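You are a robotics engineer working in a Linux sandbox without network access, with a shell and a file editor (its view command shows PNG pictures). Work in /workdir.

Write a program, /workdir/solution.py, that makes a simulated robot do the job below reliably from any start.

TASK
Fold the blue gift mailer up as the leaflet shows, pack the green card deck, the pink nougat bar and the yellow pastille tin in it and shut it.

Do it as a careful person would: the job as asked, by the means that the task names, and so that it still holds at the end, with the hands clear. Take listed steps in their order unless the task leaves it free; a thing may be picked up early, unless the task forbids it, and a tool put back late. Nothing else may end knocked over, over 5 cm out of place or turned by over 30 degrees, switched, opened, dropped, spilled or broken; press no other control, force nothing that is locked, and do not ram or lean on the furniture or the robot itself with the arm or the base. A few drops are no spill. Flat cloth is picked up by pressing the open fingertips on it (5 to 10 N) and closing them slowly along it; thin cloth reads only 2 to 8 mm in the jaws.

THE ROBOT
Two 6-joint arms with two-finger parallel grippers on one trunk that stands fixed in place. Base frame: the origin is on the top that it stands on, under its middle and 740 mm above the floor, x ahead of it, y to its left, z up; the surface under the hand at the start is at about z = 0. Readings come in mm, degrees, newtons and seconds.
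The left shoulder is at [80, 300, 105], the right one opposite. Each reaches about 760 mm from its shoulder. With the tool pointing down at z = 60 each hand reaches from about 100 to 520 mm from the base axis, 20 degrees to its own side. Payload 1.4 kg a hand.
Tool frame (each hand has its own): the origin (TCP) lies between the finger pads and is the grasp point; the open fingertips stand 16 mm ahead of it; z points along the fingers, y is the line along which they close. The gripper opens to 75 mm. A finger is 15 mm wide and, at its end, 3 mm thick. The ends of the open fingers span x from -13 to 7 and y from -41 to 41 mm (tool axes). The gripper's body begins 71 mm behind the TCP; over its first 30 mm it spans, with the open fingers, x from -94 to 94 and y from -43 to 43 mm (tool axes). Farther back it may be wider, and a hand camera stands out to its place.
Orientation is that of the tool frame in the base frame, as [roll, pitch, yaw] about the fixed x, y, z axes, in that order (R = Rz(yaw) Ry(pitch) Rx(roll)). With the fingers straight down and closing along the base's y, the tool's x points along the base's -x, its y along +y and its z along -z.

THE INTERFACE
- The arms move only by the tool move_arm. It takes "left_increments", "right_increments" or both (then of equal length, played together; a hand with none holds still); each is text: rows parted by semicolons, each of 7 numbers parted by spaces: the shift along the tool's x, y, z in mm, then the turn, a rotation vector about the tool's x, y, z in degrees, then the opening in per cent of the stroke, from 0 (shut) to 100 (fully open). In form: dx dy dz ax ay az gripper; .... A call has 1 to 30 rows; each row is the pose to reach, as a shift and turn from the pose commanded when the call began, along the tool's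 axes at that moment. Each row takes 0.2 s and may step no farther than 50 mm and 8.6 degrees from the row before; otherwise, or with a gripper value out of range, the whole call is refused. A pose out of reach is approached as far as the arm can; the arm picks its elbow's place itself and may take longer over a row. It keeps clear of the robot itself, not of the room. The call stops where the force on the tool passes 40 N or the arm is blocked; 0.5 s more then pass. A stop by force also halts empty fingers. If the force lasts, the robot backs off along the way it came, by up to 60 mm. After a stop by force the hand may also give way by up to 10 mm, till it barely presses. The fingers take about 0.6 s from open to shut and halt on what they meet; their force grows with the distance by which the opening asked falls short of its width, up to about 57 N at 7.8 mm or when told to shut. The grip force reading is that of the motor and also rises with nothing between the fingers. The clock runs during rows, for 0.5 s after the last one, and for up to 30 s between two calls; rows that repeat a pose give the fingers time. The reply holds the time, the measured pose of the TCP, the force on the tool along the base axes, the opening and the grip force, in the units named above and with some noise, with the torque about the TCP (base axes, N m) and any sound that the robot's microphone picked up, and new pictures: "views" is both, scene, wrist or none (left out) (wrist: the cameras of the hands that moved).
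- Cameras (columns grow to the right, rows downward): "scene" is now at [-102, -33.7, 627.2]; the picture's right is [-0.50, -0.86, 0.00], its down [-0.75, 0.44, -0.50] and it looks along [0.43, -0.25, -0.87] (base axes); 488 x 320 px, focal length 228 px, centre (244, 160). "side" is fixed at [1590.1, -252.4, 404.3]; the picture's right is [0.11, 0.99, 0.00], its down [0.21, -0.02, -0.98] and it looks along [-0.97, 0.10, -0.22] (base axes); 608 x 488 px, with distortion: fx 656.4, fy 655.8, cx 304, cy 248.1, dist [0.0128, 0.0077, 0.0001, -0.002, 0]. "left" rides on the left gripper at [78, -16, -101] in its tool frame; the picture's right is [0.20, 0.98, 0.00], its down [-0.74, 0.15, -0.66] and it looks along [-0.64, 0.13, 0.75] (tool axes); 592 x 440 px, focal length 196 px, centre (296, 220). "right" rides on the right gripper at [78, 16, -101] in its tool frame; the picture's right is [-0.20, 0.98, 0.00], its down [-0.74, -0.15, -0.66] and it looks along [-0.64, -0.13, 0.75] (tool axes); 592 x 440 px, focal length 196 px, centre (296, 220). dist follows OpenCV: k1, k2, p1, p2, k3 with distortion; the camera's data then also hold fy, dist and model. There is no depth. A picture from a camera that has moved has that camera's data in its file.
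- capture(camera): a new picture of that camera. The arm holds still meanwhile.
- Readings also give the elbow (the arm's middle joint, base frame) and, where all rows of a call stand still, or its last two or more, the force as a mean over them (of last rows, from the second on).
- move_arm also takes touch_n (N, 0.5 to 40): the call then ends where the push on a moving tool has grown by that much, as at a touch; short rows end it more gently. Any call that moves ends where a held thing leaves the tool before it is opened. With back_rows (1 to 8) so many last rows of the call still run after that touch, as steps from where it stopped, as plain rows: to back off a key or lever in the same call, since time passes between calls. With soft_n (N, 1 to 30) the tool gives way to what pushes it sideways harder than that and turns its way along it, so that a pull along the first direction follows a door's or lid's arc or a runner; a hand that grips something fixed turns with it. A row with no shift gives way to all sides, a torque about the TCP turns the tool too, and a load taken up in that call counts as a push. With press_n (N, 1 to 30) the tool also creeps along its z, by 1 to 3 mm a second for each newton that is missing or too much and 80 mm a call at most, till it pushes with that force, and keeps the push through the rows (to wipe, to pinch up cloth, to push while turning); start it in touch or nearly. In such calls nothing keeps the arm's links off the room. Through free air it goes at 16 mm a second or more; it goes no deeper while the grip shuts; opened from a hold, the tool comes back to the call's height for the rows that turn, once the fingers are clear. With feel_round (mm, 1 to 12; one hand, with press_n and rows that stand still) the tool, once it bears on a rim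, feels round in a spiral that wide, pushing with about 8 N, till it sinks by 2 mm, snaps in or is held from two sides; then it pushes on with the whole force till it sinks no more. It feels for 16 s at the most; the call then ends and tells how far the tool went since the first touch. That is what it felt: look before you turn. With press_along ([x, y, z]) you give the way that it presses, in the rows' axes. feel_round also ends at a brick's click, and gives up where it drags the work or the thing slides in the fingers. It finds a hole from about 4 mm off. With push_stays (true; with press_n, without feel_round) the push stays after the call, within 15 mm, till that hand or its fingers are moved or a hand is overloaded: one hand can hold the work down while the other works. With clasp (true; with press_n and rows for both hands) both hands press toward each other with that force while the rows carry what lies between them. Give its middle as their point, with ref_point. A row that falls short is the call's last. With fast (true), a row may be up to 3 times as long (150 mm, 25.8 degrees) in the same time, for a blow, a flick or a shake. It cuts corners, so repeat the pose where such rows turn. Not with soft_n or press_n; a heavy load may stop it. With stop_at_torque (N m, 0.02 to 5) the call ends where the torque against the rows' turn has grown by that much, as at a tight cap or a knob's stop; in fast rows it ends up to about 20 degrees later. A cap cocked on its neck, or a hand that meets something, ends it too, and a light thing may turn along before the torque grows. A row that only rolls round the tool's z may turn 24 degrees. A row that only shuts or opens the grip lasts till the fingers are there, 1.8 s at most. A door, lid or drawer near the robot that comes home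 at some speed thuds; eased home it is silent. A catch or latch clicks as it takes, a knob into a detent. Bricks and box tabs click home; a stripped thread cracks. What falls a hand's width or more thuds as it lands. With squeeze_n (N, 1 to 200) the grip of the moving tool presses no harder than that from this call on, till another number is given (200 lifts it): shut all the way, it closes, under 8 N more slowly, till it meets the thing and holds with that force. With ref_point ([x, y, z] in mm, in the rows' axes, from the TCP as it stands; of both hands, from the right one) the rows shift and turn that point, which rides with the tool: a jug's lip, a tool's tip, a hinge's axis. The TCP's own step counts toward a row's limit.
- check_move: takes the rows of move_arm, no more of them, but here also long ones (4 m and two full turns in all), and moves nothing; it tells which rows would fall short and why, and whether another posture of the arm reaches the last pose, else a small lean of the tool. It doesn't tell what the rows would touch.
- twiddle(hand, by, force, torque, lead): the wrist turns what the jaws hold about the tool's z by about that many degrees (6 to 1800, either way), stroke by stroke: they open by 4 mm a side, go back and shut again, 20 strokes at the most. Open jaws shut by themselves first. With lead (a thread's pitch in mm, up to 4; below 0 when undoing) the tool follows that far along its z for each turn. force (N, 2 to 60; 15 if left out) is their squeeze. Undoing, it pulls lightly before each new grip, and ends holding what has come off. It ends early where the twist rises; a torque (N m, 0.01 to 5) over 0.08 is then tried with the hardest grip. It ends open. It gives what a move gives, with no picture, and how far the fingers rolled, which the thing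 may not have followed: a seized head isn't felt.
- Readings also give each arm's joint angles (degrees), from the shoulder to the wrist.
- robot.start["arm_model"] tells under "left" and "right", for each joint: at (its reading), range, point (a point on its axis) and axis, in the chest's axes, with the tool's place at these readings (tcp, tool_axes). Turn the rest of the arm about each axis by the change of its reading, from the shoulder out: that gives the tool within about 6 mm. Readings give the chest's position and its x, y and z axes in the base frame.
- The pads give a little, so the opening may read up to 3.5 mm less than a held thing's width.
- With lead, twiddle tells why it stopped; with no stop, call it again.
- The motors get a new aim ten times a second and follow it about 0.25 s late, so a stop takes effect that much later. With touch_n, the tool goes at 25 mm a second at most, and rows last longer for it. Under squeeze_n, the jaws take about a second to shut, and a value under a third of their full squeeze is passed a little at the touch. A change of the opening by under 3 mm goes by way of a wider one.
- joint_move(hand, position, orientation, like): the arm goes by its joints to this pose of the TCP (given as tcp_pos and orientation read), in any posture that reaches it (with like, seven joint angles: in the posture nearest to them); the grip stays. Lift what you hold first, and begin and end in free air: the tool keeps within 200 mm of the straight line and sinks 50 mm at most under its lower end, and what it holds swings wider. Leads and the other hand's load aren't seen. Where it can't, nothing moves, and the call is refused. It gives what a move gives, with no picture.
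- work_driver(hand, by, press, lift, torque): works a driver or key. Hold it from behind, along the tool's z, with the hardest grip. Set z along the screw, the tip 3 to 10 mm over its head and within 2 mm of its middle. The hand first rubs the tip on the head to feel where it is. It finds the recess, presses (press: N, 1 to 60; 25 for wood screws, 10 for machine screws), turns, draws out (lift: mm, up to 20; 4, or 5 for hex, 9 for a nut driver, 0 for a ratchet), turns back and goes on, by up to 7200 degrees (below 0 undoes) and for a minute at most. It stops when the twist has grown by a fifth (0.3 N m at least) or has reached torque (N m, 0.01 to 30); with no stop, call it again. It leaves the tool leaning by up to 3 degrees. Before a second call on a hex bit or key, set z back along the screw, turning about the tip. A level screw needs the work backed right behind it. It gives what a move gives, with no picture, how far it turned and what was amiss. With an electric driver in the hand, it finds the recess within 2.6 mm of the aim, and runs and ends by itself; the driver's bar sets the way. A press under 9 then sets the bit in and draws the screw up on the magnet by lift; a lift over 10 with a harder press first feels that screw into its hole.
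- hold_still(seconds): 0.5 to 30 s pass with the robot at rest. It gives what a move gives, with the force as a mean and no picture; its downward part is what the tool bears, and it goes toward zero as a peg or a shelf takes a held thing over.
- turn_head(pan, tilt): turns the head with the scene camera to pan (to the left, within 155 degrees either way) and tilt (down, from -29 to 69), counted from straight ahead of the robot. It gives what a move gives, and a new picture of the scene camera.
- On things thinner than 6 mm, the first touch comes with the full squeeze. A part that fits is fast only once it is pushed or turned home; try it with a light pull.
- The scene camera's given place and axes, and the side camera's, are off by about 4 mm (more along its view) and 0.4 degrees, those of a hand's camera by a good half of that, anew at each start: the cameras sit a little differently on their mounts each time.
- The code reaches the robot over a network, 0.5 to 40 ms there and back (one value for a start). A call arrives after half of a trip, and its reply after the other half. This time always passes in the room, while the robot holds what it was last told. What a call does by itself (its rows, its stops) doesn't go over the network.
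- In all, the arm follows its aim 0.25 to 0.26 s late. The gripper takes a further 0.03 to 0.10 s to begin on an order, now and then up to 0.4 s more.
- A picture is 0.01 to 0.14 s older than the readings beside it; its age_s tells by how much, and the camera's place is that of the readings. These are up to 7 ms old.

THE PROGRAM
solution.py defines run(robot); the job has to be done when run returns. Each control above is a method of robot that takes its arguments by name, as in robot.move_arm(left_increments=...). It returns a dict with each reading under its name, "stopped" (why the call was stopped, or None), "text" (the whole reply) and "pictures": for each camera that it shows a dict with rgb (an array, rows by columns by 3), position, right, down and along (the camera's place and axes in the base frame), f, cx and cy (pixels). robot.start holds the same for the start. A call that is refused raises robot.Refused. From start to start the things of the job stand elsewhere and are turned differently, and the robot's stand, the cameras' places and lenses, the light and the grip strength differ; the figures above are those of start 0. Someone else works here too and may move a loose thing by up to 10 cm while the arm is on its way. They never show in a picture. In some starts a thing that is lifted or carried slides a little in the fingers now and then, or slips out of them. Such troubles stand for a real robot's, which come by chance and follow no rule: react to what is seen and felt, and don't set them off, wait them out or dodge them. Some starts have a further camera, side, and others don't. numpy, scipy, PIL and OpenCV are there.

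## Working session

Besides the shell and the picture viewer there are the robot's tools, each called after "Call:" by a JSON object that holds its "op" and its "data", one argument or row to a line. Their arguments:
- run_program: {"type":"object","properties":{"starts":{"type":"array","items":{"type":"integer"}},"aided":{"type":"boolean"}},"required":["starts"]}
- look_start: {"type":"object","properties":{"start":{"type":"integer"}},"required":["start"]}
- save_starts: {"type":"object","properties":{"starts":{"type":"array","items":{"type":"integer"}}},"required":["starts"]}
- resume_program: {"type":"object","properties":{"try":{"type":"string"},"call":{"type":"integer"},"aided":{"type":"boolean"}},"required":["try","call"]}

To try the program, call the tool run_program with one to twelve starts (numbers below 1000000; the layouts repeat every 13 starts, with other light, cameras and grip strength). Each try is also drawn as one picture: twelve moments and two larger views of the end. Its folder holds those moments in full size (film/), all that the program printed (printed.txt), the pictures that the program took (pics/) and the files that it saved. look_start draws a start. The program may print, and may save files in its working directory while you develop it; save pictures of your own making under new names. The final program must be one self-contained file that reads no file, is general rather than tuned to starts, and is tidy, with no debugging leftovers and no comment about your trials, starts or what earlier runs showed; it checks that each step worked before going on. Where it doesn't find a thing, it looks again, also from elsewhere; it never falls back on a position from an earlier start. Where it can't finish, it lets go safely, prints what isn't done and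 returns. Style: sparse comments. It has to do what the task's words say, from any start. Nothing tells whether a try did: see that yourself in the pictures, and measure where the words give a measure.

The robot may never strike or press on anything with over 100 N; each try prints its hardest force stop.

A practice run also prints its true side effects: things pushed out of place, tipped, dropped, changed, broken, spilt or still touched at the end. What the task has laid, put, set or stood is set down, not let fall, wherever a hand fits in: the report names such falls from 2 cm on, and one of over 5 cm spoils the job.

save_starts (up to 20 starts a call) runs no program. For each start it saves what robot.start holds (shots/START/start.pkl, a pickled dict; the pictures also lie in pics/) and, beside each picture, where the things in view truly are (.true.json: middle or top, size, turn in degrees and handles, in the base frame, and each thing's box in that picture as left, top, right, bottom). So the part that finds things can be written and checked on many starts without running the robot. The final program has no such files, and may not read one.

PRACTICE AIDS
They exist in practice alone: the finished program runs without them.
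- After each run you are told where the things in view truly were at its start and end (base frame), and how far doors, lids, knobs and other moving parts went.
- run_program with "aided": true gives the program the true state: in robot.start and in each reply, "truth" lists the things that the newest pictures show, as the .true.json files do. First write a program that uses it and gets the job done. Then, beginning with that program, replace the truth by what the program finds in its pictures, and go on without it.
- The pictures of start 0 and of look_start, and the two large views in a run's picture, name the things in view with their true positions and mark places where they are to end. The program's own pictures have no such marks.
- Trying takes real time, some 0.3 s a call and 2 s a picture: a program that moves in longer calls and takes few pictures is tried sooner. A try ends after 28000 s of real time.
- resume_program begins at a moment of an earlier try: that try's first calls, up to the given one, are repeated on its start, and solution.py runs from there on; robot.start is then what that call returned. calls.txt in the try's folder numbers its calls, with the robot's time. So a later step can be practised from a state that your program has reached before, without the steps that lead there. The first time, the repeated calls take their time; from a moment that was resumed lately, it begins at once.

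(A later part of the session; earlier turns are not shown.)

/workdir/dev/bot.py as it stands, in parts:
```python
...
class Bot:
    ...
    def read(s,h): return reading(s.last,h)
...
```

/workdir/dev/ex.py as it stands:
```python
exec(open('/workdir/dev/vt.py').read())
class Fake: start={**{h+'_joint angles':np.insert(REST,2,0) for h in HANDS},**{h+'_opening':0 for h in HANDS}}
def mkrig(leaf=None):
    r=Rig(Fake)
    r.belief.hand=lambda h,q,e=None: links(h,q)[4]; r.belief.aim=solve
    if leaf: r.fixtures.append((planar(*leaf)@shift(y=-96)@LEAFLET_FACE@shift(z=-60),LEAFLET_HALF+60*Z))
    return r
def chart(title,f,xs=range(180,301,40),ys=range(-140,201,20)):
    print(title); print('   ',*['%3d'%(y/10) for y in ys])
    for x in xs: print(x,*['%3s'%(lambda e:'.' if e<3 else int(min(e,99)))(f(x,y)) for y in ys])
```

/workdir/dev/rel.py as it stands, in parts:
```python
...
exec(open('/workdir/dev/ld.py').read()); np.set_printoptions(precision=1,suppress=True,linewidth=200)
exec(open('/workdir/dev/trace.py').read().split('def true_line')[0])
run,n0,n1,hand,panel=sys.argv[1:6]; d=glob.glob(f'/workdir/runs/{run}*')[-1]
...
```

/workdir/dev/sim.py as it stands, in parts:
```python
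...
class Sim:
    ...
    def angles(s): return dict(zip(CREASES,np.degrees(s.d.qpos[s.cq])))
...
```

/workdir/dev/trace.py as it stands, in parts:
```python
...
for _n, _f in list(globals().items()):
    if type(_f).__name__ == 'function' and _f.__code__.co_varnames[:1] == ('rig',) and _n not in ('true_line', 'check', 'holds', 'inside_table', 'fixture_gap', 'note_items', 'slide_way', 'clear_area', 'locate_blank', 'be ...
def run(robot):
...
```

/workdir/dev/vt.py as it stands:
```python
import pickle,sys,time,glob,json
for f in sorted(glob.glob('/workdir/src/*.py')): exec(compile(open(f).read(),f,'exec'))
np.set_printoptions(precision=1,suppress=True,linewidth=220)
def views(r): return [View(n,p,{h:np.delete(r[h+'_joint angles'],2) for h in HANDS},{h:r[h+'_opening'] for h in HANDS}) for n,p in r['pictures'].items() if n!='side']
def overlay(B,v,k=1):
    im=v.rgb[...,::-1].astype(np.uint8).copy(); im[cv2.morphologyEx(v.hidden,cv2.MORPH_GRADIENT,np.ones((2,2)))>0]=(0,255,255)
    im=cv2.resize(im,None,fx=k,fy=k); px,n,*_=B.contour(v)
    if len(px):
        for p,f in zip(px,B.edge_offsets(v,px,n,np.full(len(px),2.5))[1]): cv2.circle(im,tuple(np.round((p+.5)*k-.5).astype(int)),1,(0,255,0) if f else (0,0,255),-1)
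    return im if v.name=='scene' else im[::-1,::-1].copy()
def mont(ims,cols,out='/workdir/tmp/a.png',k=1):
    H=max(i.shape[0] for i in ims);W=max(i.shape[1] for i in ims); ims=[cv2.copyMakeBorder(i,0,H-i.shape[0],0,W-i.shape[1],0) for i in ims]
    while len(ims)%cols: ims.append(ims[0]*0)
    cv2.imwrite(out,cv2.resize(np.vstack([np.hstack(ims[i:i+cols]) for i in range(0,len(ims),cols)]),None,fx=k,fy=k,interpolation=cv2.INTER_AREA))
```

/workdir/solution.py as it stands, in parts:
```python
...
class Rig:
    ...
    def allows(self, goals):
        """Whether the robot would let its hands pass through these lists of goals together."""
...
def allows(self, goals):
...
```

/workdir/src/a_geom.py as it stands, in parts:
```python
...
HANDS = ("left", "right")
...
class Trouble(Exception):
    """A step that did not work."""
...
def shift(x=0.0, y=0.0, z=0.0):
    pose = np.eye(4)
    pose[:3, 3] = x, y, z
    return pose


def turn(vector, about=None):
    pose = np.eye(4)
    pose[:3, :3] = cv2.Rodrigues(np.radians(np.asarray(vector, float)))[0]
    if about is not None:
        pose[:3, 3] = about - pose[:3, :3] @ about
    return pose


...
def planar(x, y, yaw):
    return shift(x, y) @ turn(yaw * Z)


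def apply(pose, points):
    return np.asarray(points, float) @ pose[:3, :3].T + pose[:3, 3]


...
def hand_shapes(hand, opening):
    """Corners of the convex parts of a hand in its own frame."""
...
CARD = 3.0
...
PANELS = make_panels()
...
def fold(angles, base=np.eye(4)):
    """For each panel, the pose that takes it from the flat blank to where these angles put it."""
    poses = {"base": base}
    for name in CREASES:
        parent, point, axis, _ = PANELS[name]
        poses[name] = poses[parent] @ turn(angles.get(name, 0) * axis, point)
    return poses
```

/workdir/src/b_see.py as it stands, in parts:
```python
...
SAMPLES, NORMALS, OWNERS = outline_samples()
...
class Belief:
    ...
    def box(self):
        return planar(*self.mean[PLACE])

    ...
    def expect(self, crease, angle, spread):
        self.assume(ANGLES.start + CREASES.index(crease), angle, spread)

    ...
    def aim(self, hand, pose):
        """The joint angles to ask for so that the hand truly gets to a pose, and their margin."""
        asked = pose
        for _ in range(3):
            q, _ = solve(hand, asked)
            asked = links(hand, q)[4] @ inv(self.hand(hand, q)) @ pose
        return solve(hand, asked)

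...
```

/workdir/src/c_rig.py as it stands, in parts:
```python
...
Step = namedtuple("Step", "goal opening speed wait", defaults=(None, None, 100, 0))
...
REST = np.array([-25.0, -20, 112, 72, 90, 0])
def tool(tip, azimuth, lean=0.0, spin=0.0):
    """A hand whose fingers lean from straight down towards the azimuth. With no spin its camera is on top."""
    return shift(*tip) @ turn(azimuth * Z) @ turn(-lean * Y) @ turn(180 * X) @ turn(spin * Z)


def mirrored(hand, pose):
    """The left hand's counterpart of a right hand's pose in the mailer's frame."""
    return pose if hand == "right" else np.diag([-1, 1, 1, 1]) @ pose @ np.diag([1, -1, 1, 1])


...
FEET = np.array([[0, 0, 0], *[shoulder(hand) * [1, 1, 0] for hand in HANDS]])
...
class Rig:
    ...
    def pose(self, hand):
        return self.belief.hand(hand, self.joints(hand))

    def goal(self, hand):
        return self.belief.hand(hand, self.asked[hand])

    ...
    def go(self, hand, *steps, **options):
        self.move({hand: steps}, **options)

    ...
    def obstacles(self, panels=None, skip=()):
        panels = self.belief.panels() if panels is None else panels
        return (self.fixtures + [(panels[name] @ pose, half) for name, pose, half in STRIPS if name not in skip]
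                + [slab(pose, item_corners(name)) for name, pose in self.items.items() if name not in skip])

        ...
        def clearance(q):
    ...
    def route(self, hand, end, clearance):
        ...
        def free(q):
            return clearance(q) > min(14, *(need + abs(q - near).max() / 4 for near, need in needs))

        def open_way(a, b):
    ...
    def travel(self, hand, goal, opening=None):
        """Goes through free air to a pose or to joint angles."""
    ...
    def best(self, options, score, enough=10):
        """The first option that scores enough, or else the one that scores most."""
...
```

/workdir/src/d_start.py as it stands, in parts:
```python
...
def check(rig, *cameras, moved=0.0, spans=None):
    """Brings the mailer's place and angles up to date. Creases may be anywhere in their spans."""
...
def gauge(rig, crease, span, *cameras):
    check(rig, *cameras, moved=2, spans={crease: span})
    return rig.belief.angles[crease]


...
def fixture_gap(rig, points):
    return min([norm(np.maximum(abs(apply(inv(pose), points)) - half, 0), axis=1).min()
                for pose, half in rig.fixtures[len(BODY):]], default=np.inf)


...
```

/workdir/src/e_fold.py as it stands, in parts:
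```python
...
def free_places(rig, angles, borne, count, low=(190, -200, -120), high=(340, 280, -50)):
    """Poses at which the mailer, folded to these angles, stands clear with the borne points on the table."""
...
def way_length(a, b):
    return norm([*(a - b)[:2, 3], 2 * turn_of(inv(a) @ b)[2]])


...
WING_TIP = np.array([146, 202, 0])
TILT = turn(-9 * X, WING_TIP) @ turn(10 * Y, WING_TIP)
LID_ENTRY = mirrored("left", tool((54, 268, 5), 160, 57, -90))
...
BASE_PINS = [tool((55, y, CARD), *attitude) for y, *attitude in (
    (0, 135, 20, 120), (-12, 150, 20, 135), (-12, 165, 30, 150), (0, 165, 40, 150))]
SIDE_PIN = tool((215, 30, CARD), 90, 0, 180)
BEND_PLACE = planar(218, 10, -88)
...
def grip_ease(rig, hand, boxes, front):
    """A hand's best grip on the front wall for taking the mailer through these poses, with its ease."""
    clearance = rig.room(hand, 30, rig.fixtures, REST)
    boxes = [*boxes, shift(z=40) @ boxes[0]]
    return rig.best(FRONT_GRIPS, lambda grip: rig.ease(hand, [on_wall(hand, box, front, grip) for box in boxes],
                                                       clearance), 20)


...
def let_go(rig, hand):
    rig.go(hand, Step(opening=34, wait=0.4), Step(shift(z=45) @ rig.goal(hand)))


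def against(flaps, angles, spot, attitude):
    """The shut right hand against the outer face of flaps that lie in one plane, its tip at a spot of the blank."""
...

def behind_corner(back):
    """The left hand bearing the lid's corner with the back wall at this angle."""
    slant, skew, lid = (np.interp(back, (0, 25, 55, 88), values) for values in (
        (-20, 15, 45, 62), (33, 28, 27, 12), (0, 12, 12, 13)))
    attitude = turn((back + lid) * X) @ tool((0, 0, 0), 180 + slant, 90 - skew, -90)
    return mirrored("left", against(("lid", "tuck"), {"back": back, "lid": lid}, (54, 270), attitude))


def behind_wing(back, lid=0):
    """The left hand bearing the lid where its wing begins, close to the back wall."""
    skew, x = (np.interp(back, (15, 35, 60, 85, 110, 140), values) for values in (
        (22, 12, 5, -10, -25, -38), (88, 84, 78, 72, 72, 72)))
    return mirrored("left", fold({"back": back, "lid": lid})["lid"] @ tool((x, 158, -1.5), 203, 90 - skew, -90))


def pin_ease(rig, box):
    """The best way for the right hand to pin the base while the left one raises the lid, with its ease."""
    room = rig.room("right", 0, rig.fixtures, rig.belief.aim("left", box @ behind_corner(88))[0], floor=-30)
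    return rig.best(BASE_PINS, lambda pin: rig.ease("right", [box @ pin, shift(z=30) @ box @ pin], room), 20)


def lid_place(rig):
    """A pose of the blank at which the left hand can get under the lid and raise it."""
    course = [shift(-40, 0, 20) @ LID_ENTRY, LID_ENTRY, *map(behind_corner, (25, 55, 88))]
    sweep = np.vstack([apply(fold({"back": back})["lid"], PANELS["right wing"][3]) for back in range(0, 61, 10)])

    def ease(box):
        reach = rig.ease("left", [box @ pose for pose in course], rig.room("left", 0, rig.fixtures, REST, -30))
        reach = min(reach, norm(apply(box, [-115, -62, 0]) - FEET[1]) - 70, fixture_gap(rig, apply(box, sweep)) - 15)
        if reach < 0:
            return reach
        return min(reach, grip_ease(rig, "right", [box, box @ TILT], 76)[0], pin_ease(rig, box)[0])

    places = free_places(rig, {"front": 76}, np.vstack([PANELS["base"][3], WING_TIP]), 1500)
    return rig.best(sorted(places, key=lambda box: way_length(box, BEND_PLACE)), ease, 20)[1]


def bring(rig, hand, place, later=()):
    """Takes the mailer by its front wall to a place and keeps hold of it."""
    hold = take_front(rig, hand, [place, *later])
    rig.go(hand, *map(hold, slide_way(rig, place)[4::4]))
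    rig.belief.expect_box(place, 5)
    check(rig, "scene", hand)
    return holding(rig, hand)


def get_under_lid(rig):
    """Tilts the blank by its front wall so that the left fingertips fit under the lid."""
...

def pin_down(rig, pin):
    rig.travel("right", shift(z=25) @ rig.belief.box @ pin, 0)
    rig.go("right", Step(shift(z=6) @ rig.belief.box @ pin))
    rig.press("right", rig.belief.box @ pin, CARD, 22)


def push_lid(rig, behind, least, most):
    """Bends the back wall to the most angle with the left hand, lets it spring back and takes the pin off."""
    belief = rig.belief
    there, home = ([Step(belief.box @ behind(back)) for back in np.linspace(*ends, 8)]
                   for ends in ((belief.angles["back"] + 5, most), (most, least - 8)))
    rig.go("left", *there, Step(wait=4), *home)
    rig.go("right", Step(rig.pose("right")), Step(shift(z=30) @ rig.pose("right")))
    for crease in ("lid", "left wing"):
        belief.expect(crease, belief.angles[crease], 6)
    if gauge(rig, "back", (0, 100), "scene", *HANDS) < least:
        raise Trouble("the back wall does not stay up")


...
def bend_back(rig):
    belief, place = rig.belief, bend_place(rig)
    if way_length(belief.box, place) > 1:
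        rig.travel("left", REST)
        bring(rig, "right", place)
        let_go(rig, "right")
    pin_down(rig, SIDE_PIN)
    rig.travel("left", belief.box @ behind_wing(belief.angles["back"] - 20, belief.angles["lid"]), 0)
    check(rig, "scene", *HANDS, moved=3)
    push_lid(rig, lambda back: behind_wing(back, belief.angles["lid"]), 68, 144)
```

```bash
cd /workdir; python - <<'E'
s=open('src/e_fold.py').read()
a=s.index('def behind_corner'); b=s.index('def bring')
s=s[:a]+'''def behind_corner(back):
    """The left hand bearing the lid's corner with the back wall at this angle. It slips outwards as it lifts."""
    slant, lid, x = (np.interp(back, (0, 25, 62), values) for values in ((-20, 2, 12), (0, 11, 12), (53, 55, 59)))
    attitude = turn((back + lid) * X) @ tool((0, 0, 0), 180 + slant, 60, -90)
    return mirrored("left", against(("lid", "tuck"), {"back": back, "lid": lid}, (x, 268 + back / 10), attitude))


def behind_wing(rig, box, back):
    """The left hand bearing the lid where its wing begins, turned as far behind the lid as the arm allows."""
    skew, x = (np.interp(back, (15, 35, 60, 85, 110, 140), values) for values in (
        (24, 12, 5, -10, -25, -38), (88, 84, 78, 72, 72, 72)))
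    lid = fold({"back": back, "lid": rig.belief.angles["lid"]})["lid"]
    poses = [box @ mirrored("left", lid @ tool((x + more / 2, 152 + back / 14, -1.5), 203 + more / 4, 90 - skew - more, -90))
             for more in range(0, 40, 3)]
    room = rig.room("left", 0, rig.fixtures, REST, floor=-10)
    return rig.best(poses, lambda pose: rig.ease("left", [pose], room), 14)[1]


def pin_ease(rig, box):
    """The best way for the right hand to pin the base while the left one raises the lid, with its ease."""
    room = rig.room("right", 0, rig.fixtures, rig.belief.aim("left", behind_wing(rig, box, 95))[0], floor=-30)
    return rig.best(BASE_PINS, lambda pin: rig.ease("right", [box @ pin, shift(z=30) @ box @ pin], room), 20)


def lid_place(rig):
    """A pose of the blank at which the left hand can get under the lid and raise it."""
    course = [shift(-40, 0, 20) @ LID_ENTRY, LID_ENTRY, *map(behind_corner, (25, 62))]
    sweep = np.vstack([apply(fold({"back": back})["lid"], PANELS["right wing"][3]) for back in range(0, 61, 10)])
    room = rig.room("left", 0, rig.fixtures, REST, floor=-30)

    def ease(box):
        least = min(norm(apply(box, [-115, -62, 0]) - FEET[1]) - 70, fixture_gap(rig, apply(box, sweep)) - 12,
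                    rig.ease("left", [box @ pose for pose in course], room))
        if least < 0:
            return least
        return min(least, grip_ease(rig, "right", [box, box @ TILT], 76)[0], pin_ease(rig, box)[0],
                   rig.ease("left", [behind_wing(rig, box, 92)], room) + 6)

    places = free_places(rig, {"front": 76}, np.vstack([PANELS["base"][3], WING_TIP]), 1000, (190, 0, -105),
                         (270, 260, -70))
    return rig.best(sorted(places, key=lambda box: way_length(box, BEND_PLACE))[:250], ease, 18)[1]


'''+s[b:]
a=s.index('def push_lid')
s=s[:a]+'''def unpin(rig):
    rig.go("right", Step(rig.pose("right")), Step(shift(z=30) @ rig.pose("right")))


def swing_back(rig, behind, most, least):
    """Bends the back wall to the most angle with the left hand and lets it spring back, to the least or more."""
    belief = rig.belief
    there = [behind(back) for back in np.linspace(belief.angles["back"] + 5, most, 8)]
    home = [behind(back) for back in np.linspace(most, least - 10, 8)]
    there, home = ([Step(pose) for pose in poses if rig.ease("left", [pose]) > 4] for poses in (there, home))
    rig.go("left", *there, Step(wait=3), *home)
    for crease in ("lid", "left wing"):
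        belief.expect(crease, belief.angles[crease], 6)
    if gauge(rig, "back", (0, 100), "scene", *HANDS) < least:
        raise Trouble("the back wall does not stay up")


def push_wing(rig, most, least):
    belief = rig.belief
    rig.travel("left", behind_wing(rig, belief.box, max(8, belief.angles["back"] - 16)) @ shift(z=-15) , 0)
    check(rig, "scene", *HANDS, moved=3)
    swing_back(rig, lambda back: behind_wing(rig, belief.box, back), most, least)


def lift_lid(rig):
    """Bends the back wall far enough for the lid to stand by itself."""
    belief = rig.belief
    get_under_lid(rig)
    pin_down(rig, pin_ease(rig, belief.box)[1])
    belief.expect("back", 4, 2)
    belief.expect("lid", 2, 2)
    check(rig, "scene", *HANDS, moved=6)
    swing_back(rig, lambda back: belief.box @ behind_corner(back), 64, 20)
    rig.go("left", Step(shift(-70 * belief.box[:3, 0] + 20 * Z) @ rig.goal("left")))
    push_wing(rig, 100, 38)
    unpin(rig)


def bend_place(rig):
    """The nearest pose of the mailer at which the left hand can fold the lid right over it."""
    belief = rig.belief
    rooms = {hand: rig.room(hand, 0, rig.fixtures, REST, floor=-30) for hand in HANDS}
    course = [inv(BEND_PLACE) @ behind_wing(rig, BEND_PLACE, back) for back in (30, 60, 110, 140)]

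    def ease(box):
        return min(rig.ease("left", [box @ pose for pose in course], rooms["left"]),
                   rig.ease("right", [box @ SIDE_PIN], rooms["right"]),
                   grip_ease(rig, "right", [belief.box, box], belief.angles["front"])[0])

    places = free_places(rig, belief.angles, PANELS["right inner"][3], 300, (140, -30, -100), (250, 130, -65))
    return rig.best(sorted([belief.box] + places, key=lambda box: way_length(box, belief.box)), ease, 18)[1]


def bend_back(rig):
    place = bend_place(rig)
    if way_length(rig.belief.box, place) > 1:
        rig.travel("left", REST)
        bring(rig, "right", place)
        let_go(rig, "right")
    pin_down(rig, SIDE_PIN)
    push_wing(rig, 144, 68)
    unpin(rig)
'''.replace('shift(-70 * belief.box[:3, 0] + 20 * Z)','shift(*20 * Z - 70 * belief.box[:3, 0])').replace('z=-15) ,','z=-15),')
open('src/e_fold.py','w').write(s)
s=open('dev/trace.py').read().replace("'get_behind_lid'","'behind_wing', 'unpin', 'swing_back'"); open('dev/trace.py','w').write(s)
E
(./rs 3 2 3 moves=1 & ./rs 4 2 3; wait); ./so 3 2 28 150 | grep -v 'm.* r d'; ./so 4 2 19 150 | grep -v 'set_down\|pick'
```

```text
failed
failed
 hits {'Lhous-left wing': 7, 'Rfin-base': 26}
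m 110 t196 l d[1 0 0] F[0 0 1] o0.0 | 226 25 2 -87 0
> bring right [223. 36. 0. -89.] call 110 t196
 fit 112 r 0.98 box [223.3 23.6 -86.3] t0 r[-1.7 1.1 -0.5] F 73/72 B 39/43 lw 7/6
 fit 116 sr 0.99 box [223.5 34.4 -88.8] t0 r[-2.8 3.5 -0.9] F 73/72 B 40/43 lw 6/6
 hits {'Rfin-front': 13}
> push_wing 144 68 call 123 t211
 m 124 t215 l d[-1 1 0] F[0 0 -1] o0.0 | 229 39 2 -90 0
 fit 127 slr 0.97 box [225.1 38.1 -89.3] t0 l[-0. 3.2 1.2] r[-0.5 1.9 -0.7] F 72/72 B 41/43 lw 7/7
 m 128 t221 l d[-3 -2 4] F[-5 7 11] o0.0 | 209 32 1 -85 0 B123 L-3 lw-17
 m 129 t228 l d[0 0 0] F[-1 1 -1] o0.0 | 180 29 2 -78 0 B76 L1 lw8
 m 130 t230 l d[-1 0 1] F[0 -1 3] o0.0 | 180 30 4 -78 1 B48 L-2
 fit 133 slr 0.29 box [222.8 37.4 -90.2] t1 l[-27.1 -60.4 1.3] r[-2.9 3.5 -0.4] F 73/73 B 74/48 lw 7/7
 fit 133 slr 0.92 box [181.5 29.6 -78.1] t1 l[-0.8 -2. 1.6] r[0.1 2. -0.4] F 73/73 B 48/48 L -4/-2 lw 15/7
 hits {'Rfin-front': 4, 'Rfin-right inner': 52, 'Lheel-left wing': 8, 'Lhous-left wing': 20, 'Lfin-lid': 6, 'Lfin-left wing': 10, 'Lheel-tuck': 1, 'Lf
FAILED ['run:66', 'bend_back:316', 'push_wing:277', 'swing_back:270'] Trouble('the back wall does not stay up')
end t230.4 {} box [181.5 29.6 -78.1] t1 l[-0.8 -2. 1.6] r[0.1 2. -0.4] F 73/73 B 48/48 L -4/-2 lw 15/7
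items ([423.8, 389.2, 8.0], -0.4, 0) ([229.0, -412.0, 8.0], 85.0, 0) ([37.3, -471.1, 8.0], -0.4, 0)
 > lid_place call 80 t162
 < lid_place [215. 170. 0. -88.]
 > bring right [215. 170. 0. -88.] ([222. 168. 57. -90.]) call 80 t162
 fit 82 r 1.00 box [239.3 197.4 -95.6] t0 r[-2.7 -0.2 0.6] F 73/72
 fit 86 sr 0.98 box [216.9 170.5 -88.2] t0 r[-2.8 0.3 -0. ] F 73/72
 hits {'Rfin-front': 10}
 hits {'Rfin-front': 9, 'Lfin-tuck': 4}
fit 99 slr 0.99 box [217.5 168.1 -90.8] t0 r[-2.6 -0.7 -0.7] F 73/72 B 3/3 L 3/2
 fit 105 slr 0.98 box [224.5 160.8 -93. ] t0 r[-2.4 0.4 -0.6] F 72/72 B 49/50 lw -0/-31 rw 0/4
 hits {'Lfin-tuck': 10, 'Rfin-base': 27, 'leaflet-right wing': 1, 'Lcam-left wing': 14}
> push_wing 100 38 call 106 t200
 fit 110 slr 0.74 box [224.2 160.2 -92.6] t0 r[-1.9 1.1 -0.9] F 72/72 B 50/58 lw 1/-12
 fit 110 slr 0.80 box [225.7 160.1 -92.5] t0 r[-2.3 -0.2 -0.9] F 72/72 B 52/58 L -3/0 lw -1/-12
 fit 110 slr 0.93 box [225.6 159.9 -92.7] t0 r[-2.3 -0.3 -0.9] F 72/72 B 54/58 L -5/0 lw -2/-12
 fit 115 slr 0.87 box [227.4 159.2 -93.5] t0 r[-2.3 -0.9 -0.8] F 72/72 B 38/38 L 3/3 lw -0/27 rw 0/26
 hits {'leaflet-right wing': 3, 'Lcam-left wing': 2, 'Rfin-base': 28, 'Lheel-left wing': 12, 'Lfin-left wing': 7, 'Lhous-left wing': 6}
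FAILED ['run:66', 'lift_lid:290', 'push_wing:277', 'swing_back:270'] Trouble('the back wall does not stay up')
end t213.8 {} box [227.4 159.2 -93.5] t0 r[-2.3 -0.9 -0.8] F 72/72 B 38/38 L 3/3 lw -0/27 rw 0/26
items ([92.8, 468.8, 8.0], 179.9, 0) ([25.1, -130.3, 8.1], 179.4, 0) ([243.3, -313.0, 8.1], 179.7, 0)
```

```bash
cd /workdir; cat >> dev/ex.py <<'E'
from scipy.spatial import ConvexHull
np.set_printoptions(precision=1,suppress=True,linewidth=200)
DENSE={n:(lambda e:np.vstack([e.mean(0)+(e-e.mean(0))*f for f in (1,.85,.7,.55,.4,.25,.1)]))(SAMPLES[OWNERS==k]) for k,n in enumerate(PANELS)}
_H={}
def gaps(hand,pose,angles,opening=0,lim=10):
    """pose in box frame"""
    if (hand,opening) not in _H: _H[hand,opening]=[ConvexHull(s).equations for s in hand_shapes(hand,opening)]
    P=fold(angles,inv(pose)); o={}
    for n,e in DENSE.items():
        p=apply(P[n],e)
        for part,E in zip(('fin','heel','fin','heel','palm','wrist','cam','brk'),_H[hand,opening]):
            g=(p@E[:,:3].T+E[:,3]).max(1).min()-1.5; k=part+'-'+''.join(w[0] for w in n.split()) if ' ' in n else part+'-'+n
            if g<min(lim,o.get(k,99)): o[k]=int(round(g))
    return o
E
cat > tmp/t.py <<'E'
exec(open('dev/ex.py').read())
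for slant,skew,x,y in ((12,30,59,274),(12,22,59,274),(0,30,59,274),(22,30,59,274),(12,30,62,260),(22,27,60,265),(-20,33,54,268),(-10,30,54,268),(0,28,56,268)):
    att=turn(50*X)@tool((0,0,0),180+slant,90-skew,-90); A={'back':50}
    print(slant,skew,x,y,gaps('left',mirrored('left',against(('lid','tuck'),A,(x,y),att)),A,lim=25))
E
python tmp/t.py; ./so 3 2 80 150 | grep -A8 'm 92'
```

```text
12 30 59 274 {'fin-tuck': -3}
12 22 59 274 {'fin-tuck': -2}
0 30 59 274 {'fin-tuck': -2, 'cam-lw': 22}
22 30 59 274 {'fin-tuck': -3}
12 30 62 260 {'fin-lid': 21, 'fin-tuck': 2, 'heel-tuck': 24}
22 27 60 265 {'fin-lid': 23, 'fin-tuck': -4}
-20 33 54 268 {'cam-back': 21, 'fin-lid': 17, 'heel-lid': 17, 'palm-lid': 24, 'fin-tuck': -1, 'heel-tuck': 9, 'cam-lbe': 18, 'fin-lw': 22, 'heel-lw': 21, 'palm-lw': 21, 'cam-lw': 15}
-10 30 54 268 {'fin-lid': 24, 'heel-lid': 24, 'fin-tuck': -1, 'heel-tuck': 15, 'cam-lw': 16}
0 28 56 268 {'fin-tuck': -2, 'heel-tuck': 23, 'cam-lw': 18}
m 92 t165 l d[3 3 1] F[3 2 1] o0.0 | 226 30 2 -86 0 B67
m 93 t171 l d[0 0 0] F[0 0 1] o0.0 | 227 29 2 -87 0 B29 L-0
m 94 t173 l d[0 -1 1] F[2 1 1] o0.0 | 227 28 2 -87 0 B25
 fit 97 slr 0.98 box [224.3 28.2 -86.3] t0 l[1.5 3.3 0.6] r[-1.3 0.6 -0.4] F 73/72 B 24/25
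 hits {'Lfin-tuck': 8, 'Rfin-base': 30}
m 98 t175 l d[0 -1 -1] F[1 1 -3] o0.0 | 227 28 2 -87 0
> push_wing 100 38 call 98 t175
 m 99 t177 l d[0 1 0] F[1 1 0] o0.0 | 227 28 2 -87 0 B28
 fit 102 slr 0.72 box [225. 26.9 -86.4] t0 l[-0.6 3.6 0.6] r[-2.2 0.2 -0.3] F 73/72 B 25/28
```

```bash
cd /workdir; python - <<'E'
s=open('src/e_fold.py').read()
a=s.index('    skew, x = (np.interp(back, (15, 35'); b=s.index('    room = rig.room("left", 0, rig.fixtures, REST, floor=-10)')
s=s[:a]+'''    skew = np.interp(back, (15, 35, 60, 85, 110, 140), (24, 12, 5, -10, -25, -38))
    lid = fold({"back": back, "lid": rig.belief.angles["lid"]})["lid"]
    poses = [box @ mirrored("left", lid @ tool((97, 170, -1.5), 203 + more / 4, 90 - skew - more, -90))
             for more in range(0, 40, 3)]
'''+s[b:]
s=s.replace('least - 10, 8)','max(24, least - 6), 8)').replace('push_wing(rig, 100, 38)','push_wing(rig, 102, 36)').replace('ease, 18)[1]\n\n\ndef bend_back','ease, 12)[1]\n\n\ndef bend_back')
open('src/e_fold.py','w').write(s)
E
(./rs 3 2 3 moves=1 & ./rs 4 2 3; wait); ./so 3 2 34 150 | grep -v 'm.* r d'; ./so 4 2 15 150 | grep -v 'set_down\|pick'
```

```text
failed
failed
 > lid_place call 72 t136
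 < lid_place [216. 33. 0. -82.]
 > bring right [216. 33. 0. -82.] ([222. 31. 57. -83.]) call 72 t136
 fit 74 r 0.99 box [235.4 124.2 -113.6] t0 r[-1.6 -0.2 -0.1] F 73/72
 fit 78 sr 1.00 box [215.3 34.3 -81.7] t0 r[-1.8 1. -0.4] F 73/73
 hits {'Rfin-front': 13}
 m 79 t148 l d[1 1 1] F[0 -1 1] o0.0 | 219 35 2 -82 0
 m 81 t151 l d[0 1 0] F[0 -2 0] o0.0 | 224 32 55 -84 14
 hits {'Rfin-front': 13, 'Lfin-tuck': 4}
fit 91 slr 0.99 box [218.9 33. -83.8] t0 l[-1.1 1.9 0.4] r[-2.1 -0.3 -0.2] F 73/72 B 4/4 L 3/3
m 92 t165 l d[3 3 1] F[3 2 1] o0.0 | 226 30 2 -86 0 B67
m 93 t171 l d[-1 0 0] F[0 0 1] o0.0 | 227 29 2 -87 0 B28 L-0
 fit 96 slr 0.99 box [224.5 28. -86.4] t0 l[0.4 1.4 0.6] r[-1.3 0.3 -0.4] F 73/72 B 28/28
 hits {'Lfin-tuck': 8, 'Rfin-base': 27}
m 97 t172 l d[0 -1 0] F[-1 2 2] o0.0 | 227 28 2 -87 0 B25
> push_wing 102 36 call 97 t172
 m 98 t174 l d[2 2 -1] F[3 3 -2] o0.0 | 226 27 2 -86 0 B55 L-45 lw-25
 fit 101 slr 0.47 box [223.5 26.4 -86. ] t0 l[-0.7 1.9 0.6] r[-1.9 -0.5 -0.3] F 73/72 B 28/55 L -0/-45 lw 0/-25
 fit 101 slr 0.47 box [223.7 26.1 -86. ] t0 l[-0.8 1.9 0.6] r[-2. -0.4 -0.3] F 73/72 B 28/55 L -0/-45 lw 0/-25
 fit 101 slr 0.47 box [223.7 26.6 -86. ] t0 l[-0.7 1.9 0.6] r[-2. -0.4 -0.3] F 73/72 B 28/55 L -0/-45 lw 0/-25
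FAILED ['run:66', 'lift_lid:289', 'push_wing:275', 'check:65'] Trouble('the mailer is not as it should be')
end t174.2 {'Lfin-tuck': 2, 'Rfin-base': 49, 'Lfin-left wing': 28} box [224.5 28. -86.4] t0 l[-0.2 -0.1 0.5] r[-0.3 -1.3 -0.3] F 73/72 B 28/55 L -0/-4
items ([423.8, 389.2, 8.0], -0.4, 0) ([229.0, -412.0, 8.0], 85.0, 0) ([37.3, -471.1, 8.0], -0.4, 0)
< bend_place [172. 15. 0. -85.]
 hits {'Rfin-base': 26}
> bring right [172. 15. 0. -85.] call 116 t216
 fit 118 r 0.92 box [212.3 149. -90.1] t0 r[-2.8 -3.1 0.8] F 72/72 B 49/48 lw 9/30
 fit 122 sr 0.72 box [173.4 16.6 -85.2] t0 r[-2. -0.8 1.1] F 72/72 B 49/44 lw 11/30
 fit 122 sr 0.71 box [174.1 17. -85.3] t0 r[-1.8 -0.9 1.2] F 72/72 B 49/44 lw 12/30
 fit 122 sr 0.71 box [173.5 16.9 -85.3] t0 r[-1.8 -0.9 1.2] F 73/72 B 48/44 lw 14/30
 hits {'Rfin-front': 10, 'leaflet-lid': 5, 'leaflet-tuck': 5}
> push_wing 144 68 call 129 t232
 fit 133 slr 0.84 box [173.1 16.9 -85.5] t0 l[-0.1 0.8 0.9] r[-0.4 3.1 -0.3] F 73/71 B 49/44 lw 11/30
 fit 139 slr 0.83 box [165.4 15.3 -83.5] t0 l[-1.8 -8.2 1.3] r[-0.1 2. -0.5] F 73/72 B 50/42 L 4/1 lw 10/15
 hits {'leaflet-tuck': 2, 'Rfin-front': 2, 'Rfin-right inner': 37, 'Lfin-left wing': 5}
FAILED ['run:66', 'bend_back:315', 'push_wing:276', 'swing_back:269'] Trouble('the back wall does not stay up')
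end t250.3 {} box [165.4 15.3 -83.5] t0 l[-1.8 -8.2 1.3] r[-0.1 2. -0.5] F 73/72 B 50/42 L 4/1 lw 10/15
items ([92.8, 468.8, 8.0], 179.9, 0) ([25.1, -130.3, 8.1], 179.4, 0) ([243.3, -313.0, 8.1], 179.7, 0)
```

```bash
cd /workdir; cat > tmp/t.py <<'E'
exec(open('dev/ex.py').read())
rig=mkrig()
def pose(back,slant,skew,spin):
    return mirrored("left", fold({'back':back})['lid']@tool((72,160,-2),180+slant,90-skew,spin)@shift(-5))
for p in ((218,20,-86),(212,170,-88)):
 for spin in (0,-30):
  box=planar(*p); print(p,spin)
  for back in (20,35,60,85,110,140):
    room=rig.room('left',0,rig.obstacles(fold({'back':back,'front':77},box),['lid','left wing','tuck']),REST,floor=0)
    o=[]
    for slant in (0,15,30,45,60):
        ok=[s for s in range(-50,46,5) if rig.ease('left',[box@pose(back,slant,s,spin)],room)>8]
        o.append('%d:%s'%(slant,'%d..%d'%(ok[0],ok[-1]) if ok else '-'))
    print('  ',back,*o)
for a in ((15,0),(15,20),(30,0),(30,20),(45,0),(45,-10),(45,20)): print(a,gaps('left',pose(50,*a,0),{'back':50},lim=15))
E
python tmp/t.py
```

```text
(218, 20, -86) 0
   20 0:45..45 15:40..45 30:35..45 45:30..45 60:40..45
   35 0:35..45 15:25..45 30:15..45 45:10..45 60:25..45
   60 0:15..45 15:-10..45 30:-10..45 45:-5..45 60:0..45
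   85 0:- 15:-20..30 30:-25..45 45:-25..45 60:-20..45
   110 0:-20..-5 15:-40..10 30:-45..20 45:-50..25 60:-45..45
   140 0:-50..-10 15:-50..-10 30:-50..-15 45:-50..-10 60:-50..20
(218, 20, -86) -30
   20 0:40..45 15:35..45 30:30..45 45:25..45 60:40..45
   35 0:20..45 15:10..45 30:5..45 45:15..45 60:25..45
   60 0:5..45 15:-10..45 30:-10..45 45:-5..45 60:5..45
   85 0:0..15 15:-20..40 30:-25..45 45:-25..45 60:-20..45
   110 0:-20..0 15:-40..10 30:-45..20 45:-45..45 60:-45..45
   140 0:-50..-25 15:-50..-10 30:-50..-15 45:-50..-5 60:-50..15
(212, 170, -88) 0
   20 0:45..45 15:40..45 30:35..45 45:40..45 60:45..45
   35 0:35..45 15:25..45 30:25..45 45:30..45 60:35..45
   60 0:20..45 15:15..45 30:15..45 45:15..45 60:15..45
   85 0:- 15:15..35 30:5..40 45:-5..45 60:-5..45
   110 0:- 15:- 30:-5..-5 45:-25..-5 60:-30..-5
   140 0:- 15:- 30:-50..-45 45:-50..-50 60:-
(212, 170, -88) -30
   20 0:40..45 15:35..45 30:30..45 45:40..45 60:45..45
   35 0:20..45 15:20..45 30:25..45 45:30..45 60:35..45
   60 0:20..45 15:15..45 30:15..45 45:15..45 60:15..45
   85 0:- 15:20..35 30:5..35 45:0..35 60:-5..40
   110 0:- 15:- 30:0..0 45:-20..-5 60:-30..-5
   140 0:- 15:- 30:-50..-30 45:-50..-45 60:-50..-45
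(15, 0) {'fin-lid': 2, 'fin-lw': 1, 'heel-lw': 0, 'palm-lw': 0}
(15, 20) {'fin-lid': -3, 'fin-lw': -8, 'heel-lw': -11, 'palm-lw': 0}
(30, 0) {'fin-lid': 2, 'fin-lw': 1, 'heel-lw': 0, 'palm-lw': 0}
(30, 20) {'fin-lid': -3, 'fin-lw': -8, 'heel-lw': -11, 'palm-lw': -2}
(45, 0) {'fin-lid': 1, 'heel-lid': 13, 'palm-tuck': 13, 'fin-lw': 1, 'heel-lw': 0, 'palm-lw': 0}
(45, -10) {'fin-lid': 2, 'heel-lid': 14, 'palm-tuck': 14, 'fin-lw': 3, 'heel-lw': 9, 'palm-lw': 12}
(45, 20) {'fin-lid': -4, 'heel-lid': 14, 'palm-tuck': 14, 'fin-lw': -8, 'heel-lw': -10, 'palm-lw': 1}
```

```bash
cd /workdir; python - <<'E'
s=open('src/e_fold.py').read()
a=s.index('def behind_wing'); b=s.index('def pin_ease')
s=s[:a]+'''def behind_wing(rig, box, back, x=72):
    """The left hand bearing the lid close to the back wall, turned as far behind the wing as the arm allows."""
    skew = np.interp(back, (10, 20, 35, 60, 85, 110, 140), (42, 33, 15, 0, -8, -18, -28))
    lid = fold({"back": back, "lid": rig.belief.angles["lid"]})["lid"]
    poses = [box @ mirrored("left", lid @ tool((x, 160, -1), 218 + more / 2, 90 - skew - more, -12) @ shift(-5))
             for more in range(0, 30, 3)]
    room = rig.room("left", 0, rig.fixtures, REST, floor=-10)
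    return rig.best(poses, lambda pose: rig.ease("left", [pose], room), 14)[1]


'''+s[b:]
a=s.index('def push_wing'); b=s.index('def lift_lid')
s=s[:a]+'''def push_wing(rig, most, least):
    belief = rig.belief

    def behind(back):
        return behind_wing(rig, belief.box, back, np.interp(belief.angles["back"] + back / 2, (40, 58), (114, 72)))

    start = belief.angles["back"] - 15
    rig.travel("left", behind(start) @ shift(z=-75), 0)
    check(rig, "scene", *HANDS, moved=3)
    rig.go("left", Step(behind(start) @ shift(z=-60)), Step(behind(start)))
    swing_back(rig, behind, most, least)
    rig.go("left", Step(rig.goal("left") @ shift(z=-75)))


'''+s[b:]
s=s.replace('''    for crease in ("lid", "left wing"):
        belief.expect(crease, belief.angles[crease], 6)
    if gauge(rig, "back", (0, 100), "scene", *HANDS) < least:''','''    belief.expect("lid", belief.angles["lid"], 6)
    check(rig, "scene", *HANDS, moved=4, spans={"back": (0, 100), "left wing": (-20, 60), "right wing": (-20, 60)})
    if belief.angles["back"] < least:''')
open('src/e_fold.py','w').write(s)
E
(./rs 3 2 3 moves=1 & ./rs 4 2 3; wait); ./so 3 2 34 150 | grep -v 'm.* r d'; ./so 4 2 15 150 | grep -v 'set_down\|pick'
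```

```text
failed
failed
== 2 lift the lid
> get_under_lid call 72 t136
 > lid_place call 72 t136
 < lid_place [216. 33. 0. -82.]
 > bring right [216. 33. 0. -82.] ([222. 31. 57. -83.]) call 72 t136
 fit 74 r 0.99 box [235.4 124.2 -113.6] t0 r[-1.6 -0.2 -0.1] F 73/72
 fit 78 sr 1.00 box [215.3 34.3 -81.7] t0 r[-1.8 1. -0.4] F 73/73
 hits {'Rfin-front': 13}
 m 79 t148 l d[1 1 1] F[0 -1 1] o0.0 | 219 35 2 -82 0
 m 81 t151 l d[0 1 0] F[0 -2 0] o0.0 | 224 32 55 -84 14
 hits {'Rfin-front': 13, 'Lfin-tuck': 4}
fit 91 slr 0.99 box [218.9 33. -83.8] t0 l[-1.1 1.9 0.4] r[-2.1 -0.3 -0.2] F 73/72 B 4/4 L 3/3
m 92 t165 l d[3 3 1] F[3 2 1] o0.0 | 226 30 2 -86 0 B67
m 93 t171 l d[-1 0 0] F[0 0 1] o0.0 | 227 29 2 -87 0 B28 L-0
fit 96 slr 0.99 box [224.9 27.9 -86.4] t0 l[0.2 1.2 0.7] r[-1.5 0. -0.4] F 73/72 B 28/28
m 97 t172 l d[0 -1 0] F[-1 2 2] o0.0 | 227 28 2 -87 0 B25
> push_wing 102 36 call 97 t172
FAILED ['run:66', 'lift_lid:296', 'push_wing:279', 'travel:235', 'reach:124'] Trouble('the left hand cannot reach its place')
end t172.5 {'Lfin-tuck': 8, 'Rfin-base': 30} box [224.9 27.9 -86.4] t0 r[-1.5 0. -0.4] F 73/72 B 28/25
items ([423.8, 389.2, 8.0], -0.4, 0) ([229.0, -412.0, 8.0], 85.0, 0) ([37.3, -471.1, 8.0], -0.4, 0)
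== 2 lift the lid
> get_under_lid call 80 t162
 > lid_place call 80 t162
 < lid_place [216. 180. 0. -88.]
 > bring right [216. 180. 0. -88.] ([222. 178. 57. -90.]) call 80 t162
 fit 82 r 1.00 box [239.3 197.4 -95.6] t0 r[-2.7 -0.2 0.6] F 73/72
 fit 86 sr 0.98 box [217.5 180.1 -88.2] t0 r[-3.1 0.1 0.3] F 73/72
 hits {'Rfin-front': 8}
 hits {'Rfin-front': 8, 'Lupper-left front ear': 1, 'Lfin-tuck': 4}
fit 99 slr 0.99 box [218.6 178.8 -90.3] t0 r[-2.9 -0.7 -0.7] F 73/72 B 4/4 L 3/3
fit 104 slr 0.99 box [225.4 172.3 -92.4] t0 r[-2.5 -0.5 -0.7] F 72/72 B 28/28
> push_wing 102 36 call 105 t198
FAILED ['run:66', 'lift_lid:296', 'push_wing:279', 'travel:235', 'reach:124'] Trouble('the left hand cannot reach its place')
end t197.6 {'Lfin-tuck': 11, 'Rfin-base': 31} box [225.4 172.3 -92.4] t0 r[-2. -0.6 -0.8] F 72/72 B 28/25
items ([92.8, 468.8, 8.0], 179.9, 0) ([25.1, -130.3, 8.1], 179.4, 0) ([243.3, -313.0, 8.1], 179.7, 0)
```

```bash
cd /workdir; python - <<'E'
s=open('src/e_fold.py').read()
a=s.index('def behind_corner'); b=s.index('def behind_wing')
s=s[:a]+'''def flattest(rig, poses):
    """The first of these poses that the left hand takes with ease."""
    room = rig.room("left", 0, rig.fixtures, REST, floor=-16)
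    return rig.best(poses, lambda pose: rig.ease("left", [pose], room), 16)[1]


def behind_corner(rig, box, back):
    """The left hand bearing the lid's corner with the back wall at this angle. It slips outwards as it lifts."""
    slant, skew, lid, x = (np.interp(back, (0, 25, 90), values) for values in (
        (-20, 8, 22), (33, 14, 8), (0, 11, 12), (52, 52, 57)))
    return flattest(rig, (box @ mirrored("left", against(
        ("lid", "tuck"), {"back": back, "lid": lid}, (x, 266 + back / 9),
        turn((back + lid) * X) @ tool((0, 0, 0), 180 + slant + more / 3, 90 - skew - more, -90)))
                          for more in range(0, 36 - int(skew), 2)))


'''+s[b:]
s=s.replace('''    poses = [box @ mirrored("left", lid @ tool((x, 160, -1), 218 + more / 2, 90 - skew - more, -12) @ shift(-5))
             for more in range(0, 30, 3)]
    room = rig.room("left", 0, rig.fixtures, REST, floor=-10)
    return rig.best(poses, lambda pose: rig.ease("left", [pose], room), 14)[1]
''','''    return flattest(rig, (box @ mirrored("left", lid @ tool((72, 160, -1), 218 + more / 2, 90 - skew - more, -15)
                                         @ shift(-5)) for more in range(0, 30, 3)))
''').replace('back, x=72)','back)')
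s=s.replace('behind_wing(rig, box, 95)','behind_corner(rig, box, 90)').replace(', *map(behind_corner, (25, 62))]',']').replace('[behind_wing(rig, box, 92)], room) + 6','[behind_corner(rig, box, back) for back in (25, 88)], room) + 4')
a=s.index('def unpin'); b=s.index('def bend_place')
s=s[:a]+'''def swing_back(rig, behind, most, least):
    """Bends the back wall to the most angle with the left hand and lets it spring back, to the least or more."""
    belief = rig.belief
    there, home = ([Step(behind(rig, belief.box, back)) for back in np.linspace(*ends, 8)]
                   for ends in ((belief.angles["back"] + 5, most), (most, least - 7)))
    rig.go("left", *there, Step(wait=4), *home, Step(home[-1].goal @ shift(z=-45)))
    rig.go("right", Step(rig.pose("right")), Step(shift(z=30) @ rig.pose("right")))
    for crease in ("lid", "left wing", "right wing"):
        belief.expect(crease, belief.angles[crease], 8)
    if gauge(rig, "back", (0, 100), "scene", *HANDS) < least:
        raise Trouble("the back wall does not stay up")


def lift_lid(rig):
    """Bends the back wall far enough for the lid to stand by itself."""
    belief = rig.belief
    get_under_lid(rig)
    pin_down(rig, pin_ease(rig, belief.box)[1])
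    belief.expect("back", 4, 2)
    belief.expect("lid", 2, 2)
    check(rig, "scene", *HANDS, moved=6)
    swing_back(rig, behind_corner, 94, 35)


'''+s[b:]
s=s.replace('''    push_wing(rig, 144, 68)
    unpin(rig)
''','''    start = inv(belief.box) @ behind_wing(rig, belief.box, belief.angles["back"] - 12)
    rig.travel("left", belief.box @ shift(-85, -15, 10) @ start, 0)
    check(rig, "scene", *HANDS, moved=3)
    rig.go("left", Step(belief.box @ start))
    swing_back(rig, behind_wing, 144, 68)
''').replace('''    place = bend_place(rig)
    if way_length(rig.belief.box''','''    belief, place = rig.belief, bend_place(rig)
    if way_length(belief.box''')
open('src/e_fold.py','w').write(s)
s=open('dev/trace.py').read().replace("'unpin'","'behind_corner', 'flattest'"); open('dev/trace.py','w').write(s)
E
(./rs 3 2 3 moves=1 & ./rs 4 2 3; wait); ./so 3 2 44 150 | grep -v 'm.* r d' | grep -A30 'm 92'; ./so 4 2 12 150 | grep -v 'set_down\|pick'
```

```text
failed
failed
m 92 t165 l d[1 1 1] F[3 0 0] o0.0 | 225 30 2 -86 0 B80 T2
m 93 t171 l d[0 0 0] F[1 1 2] o0.0 | 225 30 2 -86 0 B89 L9
m 94 t176 l d[-1 -1 -1] F[2 1 1] o0.0 | 225 30 2 -86 0 B43 L3
 fit 98 slr 0.99 box [222.1 28.8 -85.2] t0 r[-1.2 0.3 -0.6] F 73/72 B 43/43 L 4/3
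 hits {'Lfin-tuck': 4, 'Rfin-base': 27}
== done 2 call 98 t178 cpu7
== 3 fold the back wall up
> bend_place call 98 t178
< bend_place [222. 29. 0. -85.]
m 105 t188 l d[0 -1 1] F[2 1 -3] o0.0 | 225 30 2 -86 0
fit 108 slr 0.98 box [223. 30.2 -85.5] t0 r[0.1 1.9 -0.6] F 73/71 B 42/42 L 3/3
m 109 t189 l d[0 1 0] F[0 -1 -2] o0.0 | 225 31 2 -86 0
m 110 t196 l d[0 -3 3] F[-2 0 4] o0.0 | 206 28 2 -81 0 B131 L15 lbe-2 rbe-2
m 111 t202 l d[0 0 0] F[1 1 0] o0.0 | 178 22 2 -74 0 B67 L6 lbe-0 rbe-0
m 112 t205 l d[0 -1 0] F[-2 1 2] o0.0 | 178 22 2 -74 0 B63
 fit 116 slr 0.41 box [219.1 32.3 -86.1] t0 l[-30.6 -62.4 -0.1] r[-3.6 4. -0.4] F 73/73 B 89/63 L -11/5
 fit 116 slr 1.00 box [178.7 22.9 -74. ] t0 l[0.2 0.9 0.2] r[0.2 1.4 -0.4] F 73/73 B 64/63 L 4/5
 hits {'Rfin-right inner': 48, 'Lhous-left wing': 4, 'Lfin-lid': 10, 'Lfin-back': 11}
FAILED ['run:66', 'bend_back:312', 'swing_back:272'] Trouble('the back wall does not stay up')
end t206.4 {} box [178.7 22.9 -74. ] t0 l[0.2 0.9 0.2] r[0.2 1.4 -0.4] F 73/73 B 64/63 L 4/5
items ([423.8, 389.2, 8.0], -0.4, 0) ([229.0, -412.0, 8.0], 85.0, 0) ([37.3, -471.1, 8.0], -0.4, 0)
> get_under_lid call 80 t162
 > lid_place call 80 t162
 < lid_place [216. 180. 0. -88.]
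 > bring right [216. 180. 0. -88.] ([222. 178. 57. -90.]) call 80 t162
 fit 82 r 1.00 box [239.3 197.4 -95.6] t0 r[-2.7 -0.2 0.6] F 73/72
 fit 86 sr 0.98 box [217.5 180.1 -88.2] t0 r[-3.1 0.1 0.3] F 73/72
 hits {'Rfin-front': 8}
 hits {'Rfin-front': 8, 'Lupper-left front ear': 1, 'Lfin-tuck': 4}
fit 99 slr 0.99 box [218.6 178.8 -90.3] t0 r[-2.9 -0.7 -0.7] F 73/72 B 4/4 L 3/3
FAILED ['run:66', 'lift_lid:283', 'swing_back:267', 'go:168', 'move:143', 'rows:107', '<lambda>:131', 'reach:124'] Trouble('the left hand cannot reach
end t183.5 {'Lfin-tuck': 3, 'Rfin-base': 25} box [218.6 178.8 -90.3] t0 r[-2.9 -0.7 -0.7] F 73/72 B 4/4 L 3/3
items ([92.8, 468.8, 8.0], 179.9, 0) ([25.1, -130.3, 8.1], 179.4, 0) ([243.3, -313.0, 8.1], 179.7, 0)
```

```bash
cd /workdir; python - <<'E'
s=open('src/e_fold.py').read()
s=s.replace('SIDE_PIN = tool((215, 30, CARD), 90, 0, 180)','SIDE_PIN = tool((208, 25, CARD), 90, 0, 180)')
s=s.replace('def pin_down(rig, pin):','def pin_down(rig, pin, opening=0):').replace('shift(z=25) @ rig.belief.box @ pin, 0)','shift(z=25) @ rig.belief.box @ pin, opening)').replace('pin_down(rig, SIDE_PIN)','pin_down(rig, SIDE_PIN, 52)')
s=s.replace(', Step(home[-1].goal @ shift(z=-45)))',')')
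open('src/e_fold.py','w').write(s)
s=open('src/c_rig.py').read()
s=s.replace('''            return clearance(q) > min(14, *(need + abs(q - near).max() / 4 for near, need in needs))
''','''            ways = [(need, abs(q - near).max()) for near, need in needs]
            return clearance(q) > min(14, *(max(need + way / 4, min(0, need + way)) for need, way in ways))
''')
open('src/c_rig.py','w').write(s)
E
(./rs 3 3 3 moves=1 & ./rs 4 2 3; wait); ./so 3 3 44 150 | grep -v 'm.* r d' ; ./so 4 2 12 150 | grep -v 'set_down\|pick'
```

```text
failed
failed
== 3 fold the back wall up
> bend_place call 98 t178
< bend_place [222. 29. 0. -85.]
m 105 t188 l d[0 -1 0] F[2 0 -2] o0.0 | 224 29 2 -86 0
fit 108 slr 0.96 box [222.4 29.1 -85.2] t0 r[0.1 2.3 -0.9] F 73/73 B 42/42 L 3/3
m 109 t190 l d[0 1 0] F[-1 -1 0] o0.0 | 224 30 2 -86 0
m 110 t196 l d[0 -1 2] F[1 1 3] o0.0 | 217 27 2 -84 0 B128 L40
m 111 t203 l d[0 0 0] F[-1 2 3] o0.0 | 216 26 2 -84 0 B81 L31
m 112 t205 l d[-1 0 0] F[-2 -1 -1] o0.0 | 217 27 2 -84 0 B66 L23
 fit 116 slr 1.00 box [214.9 26.2 -83.4] t0 l[0.2 0.7 0.6] r[0.2 1.4 -1.1] F 73/73 B 67/66 L 22/23
 hits {'Rfin-right inner': 32, 'Lfin-left wing': 6, 'Lfin-lid': 8}
FAILED ['run:66', 'bend_back:312', 'swing_back:272'] Trouble('the back wall does not stay up')
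end t206.0 {} box [214.9 26.2 -83.4] t0 l[0.2 0.7 0.6] r[0.2 1.4 -1.1] F 73/73 B 67/66 L 22/23
items ([423.8, 389.2, 8.0], -0.4, 0) ([229.0, -412.0, 8.0], 85.0, 0) ([37.3, -471.1, 8.0], -0.4, 0)
 fit 106 slr 1.00 box [224.7 172.7 -92.2] t0 r[-1.8 0.1 -0.4] F 72/72 B 39/39 L 16/16
 hits {'Lfin-tuck': 9, 'Rfin-base': 28}
== done 2 call 106 t203 cpu8
== 3 fold the back wall up
> bend_place call 106 t203
< bend_place [187. 11. 0. -88.]
> bring right [187. 11. 0. -88.] call 107 t206
 fit 109 r 1.00 box [225.5 172.1 -92.3] t0 r[-2.5 -0.7 0.3] F 72/71 B 39/38 L 16/16
 !! 111 right row 9 q [92.5 -1.6 125.9 21.2 107. -6.7] gap -6
FAILED ['run:66', 'bend_back:305', 'bring:238', 'go:168', 'move:161'] Trouble('a move ended early: out of reach')
end t213.1 {'Rfin-front': 12} box [225.5 172.1 -92.3] t0 r[63. -43.6 0.8] F 72/72 B 39/39 L 16/16
items ([92.8, 468.8, 8.0], 179.9, 0) ([25.1, -130.3, 8.1], 179.4, 0) ([243.3, -313.0, 8.1], 179.7, 0)
```

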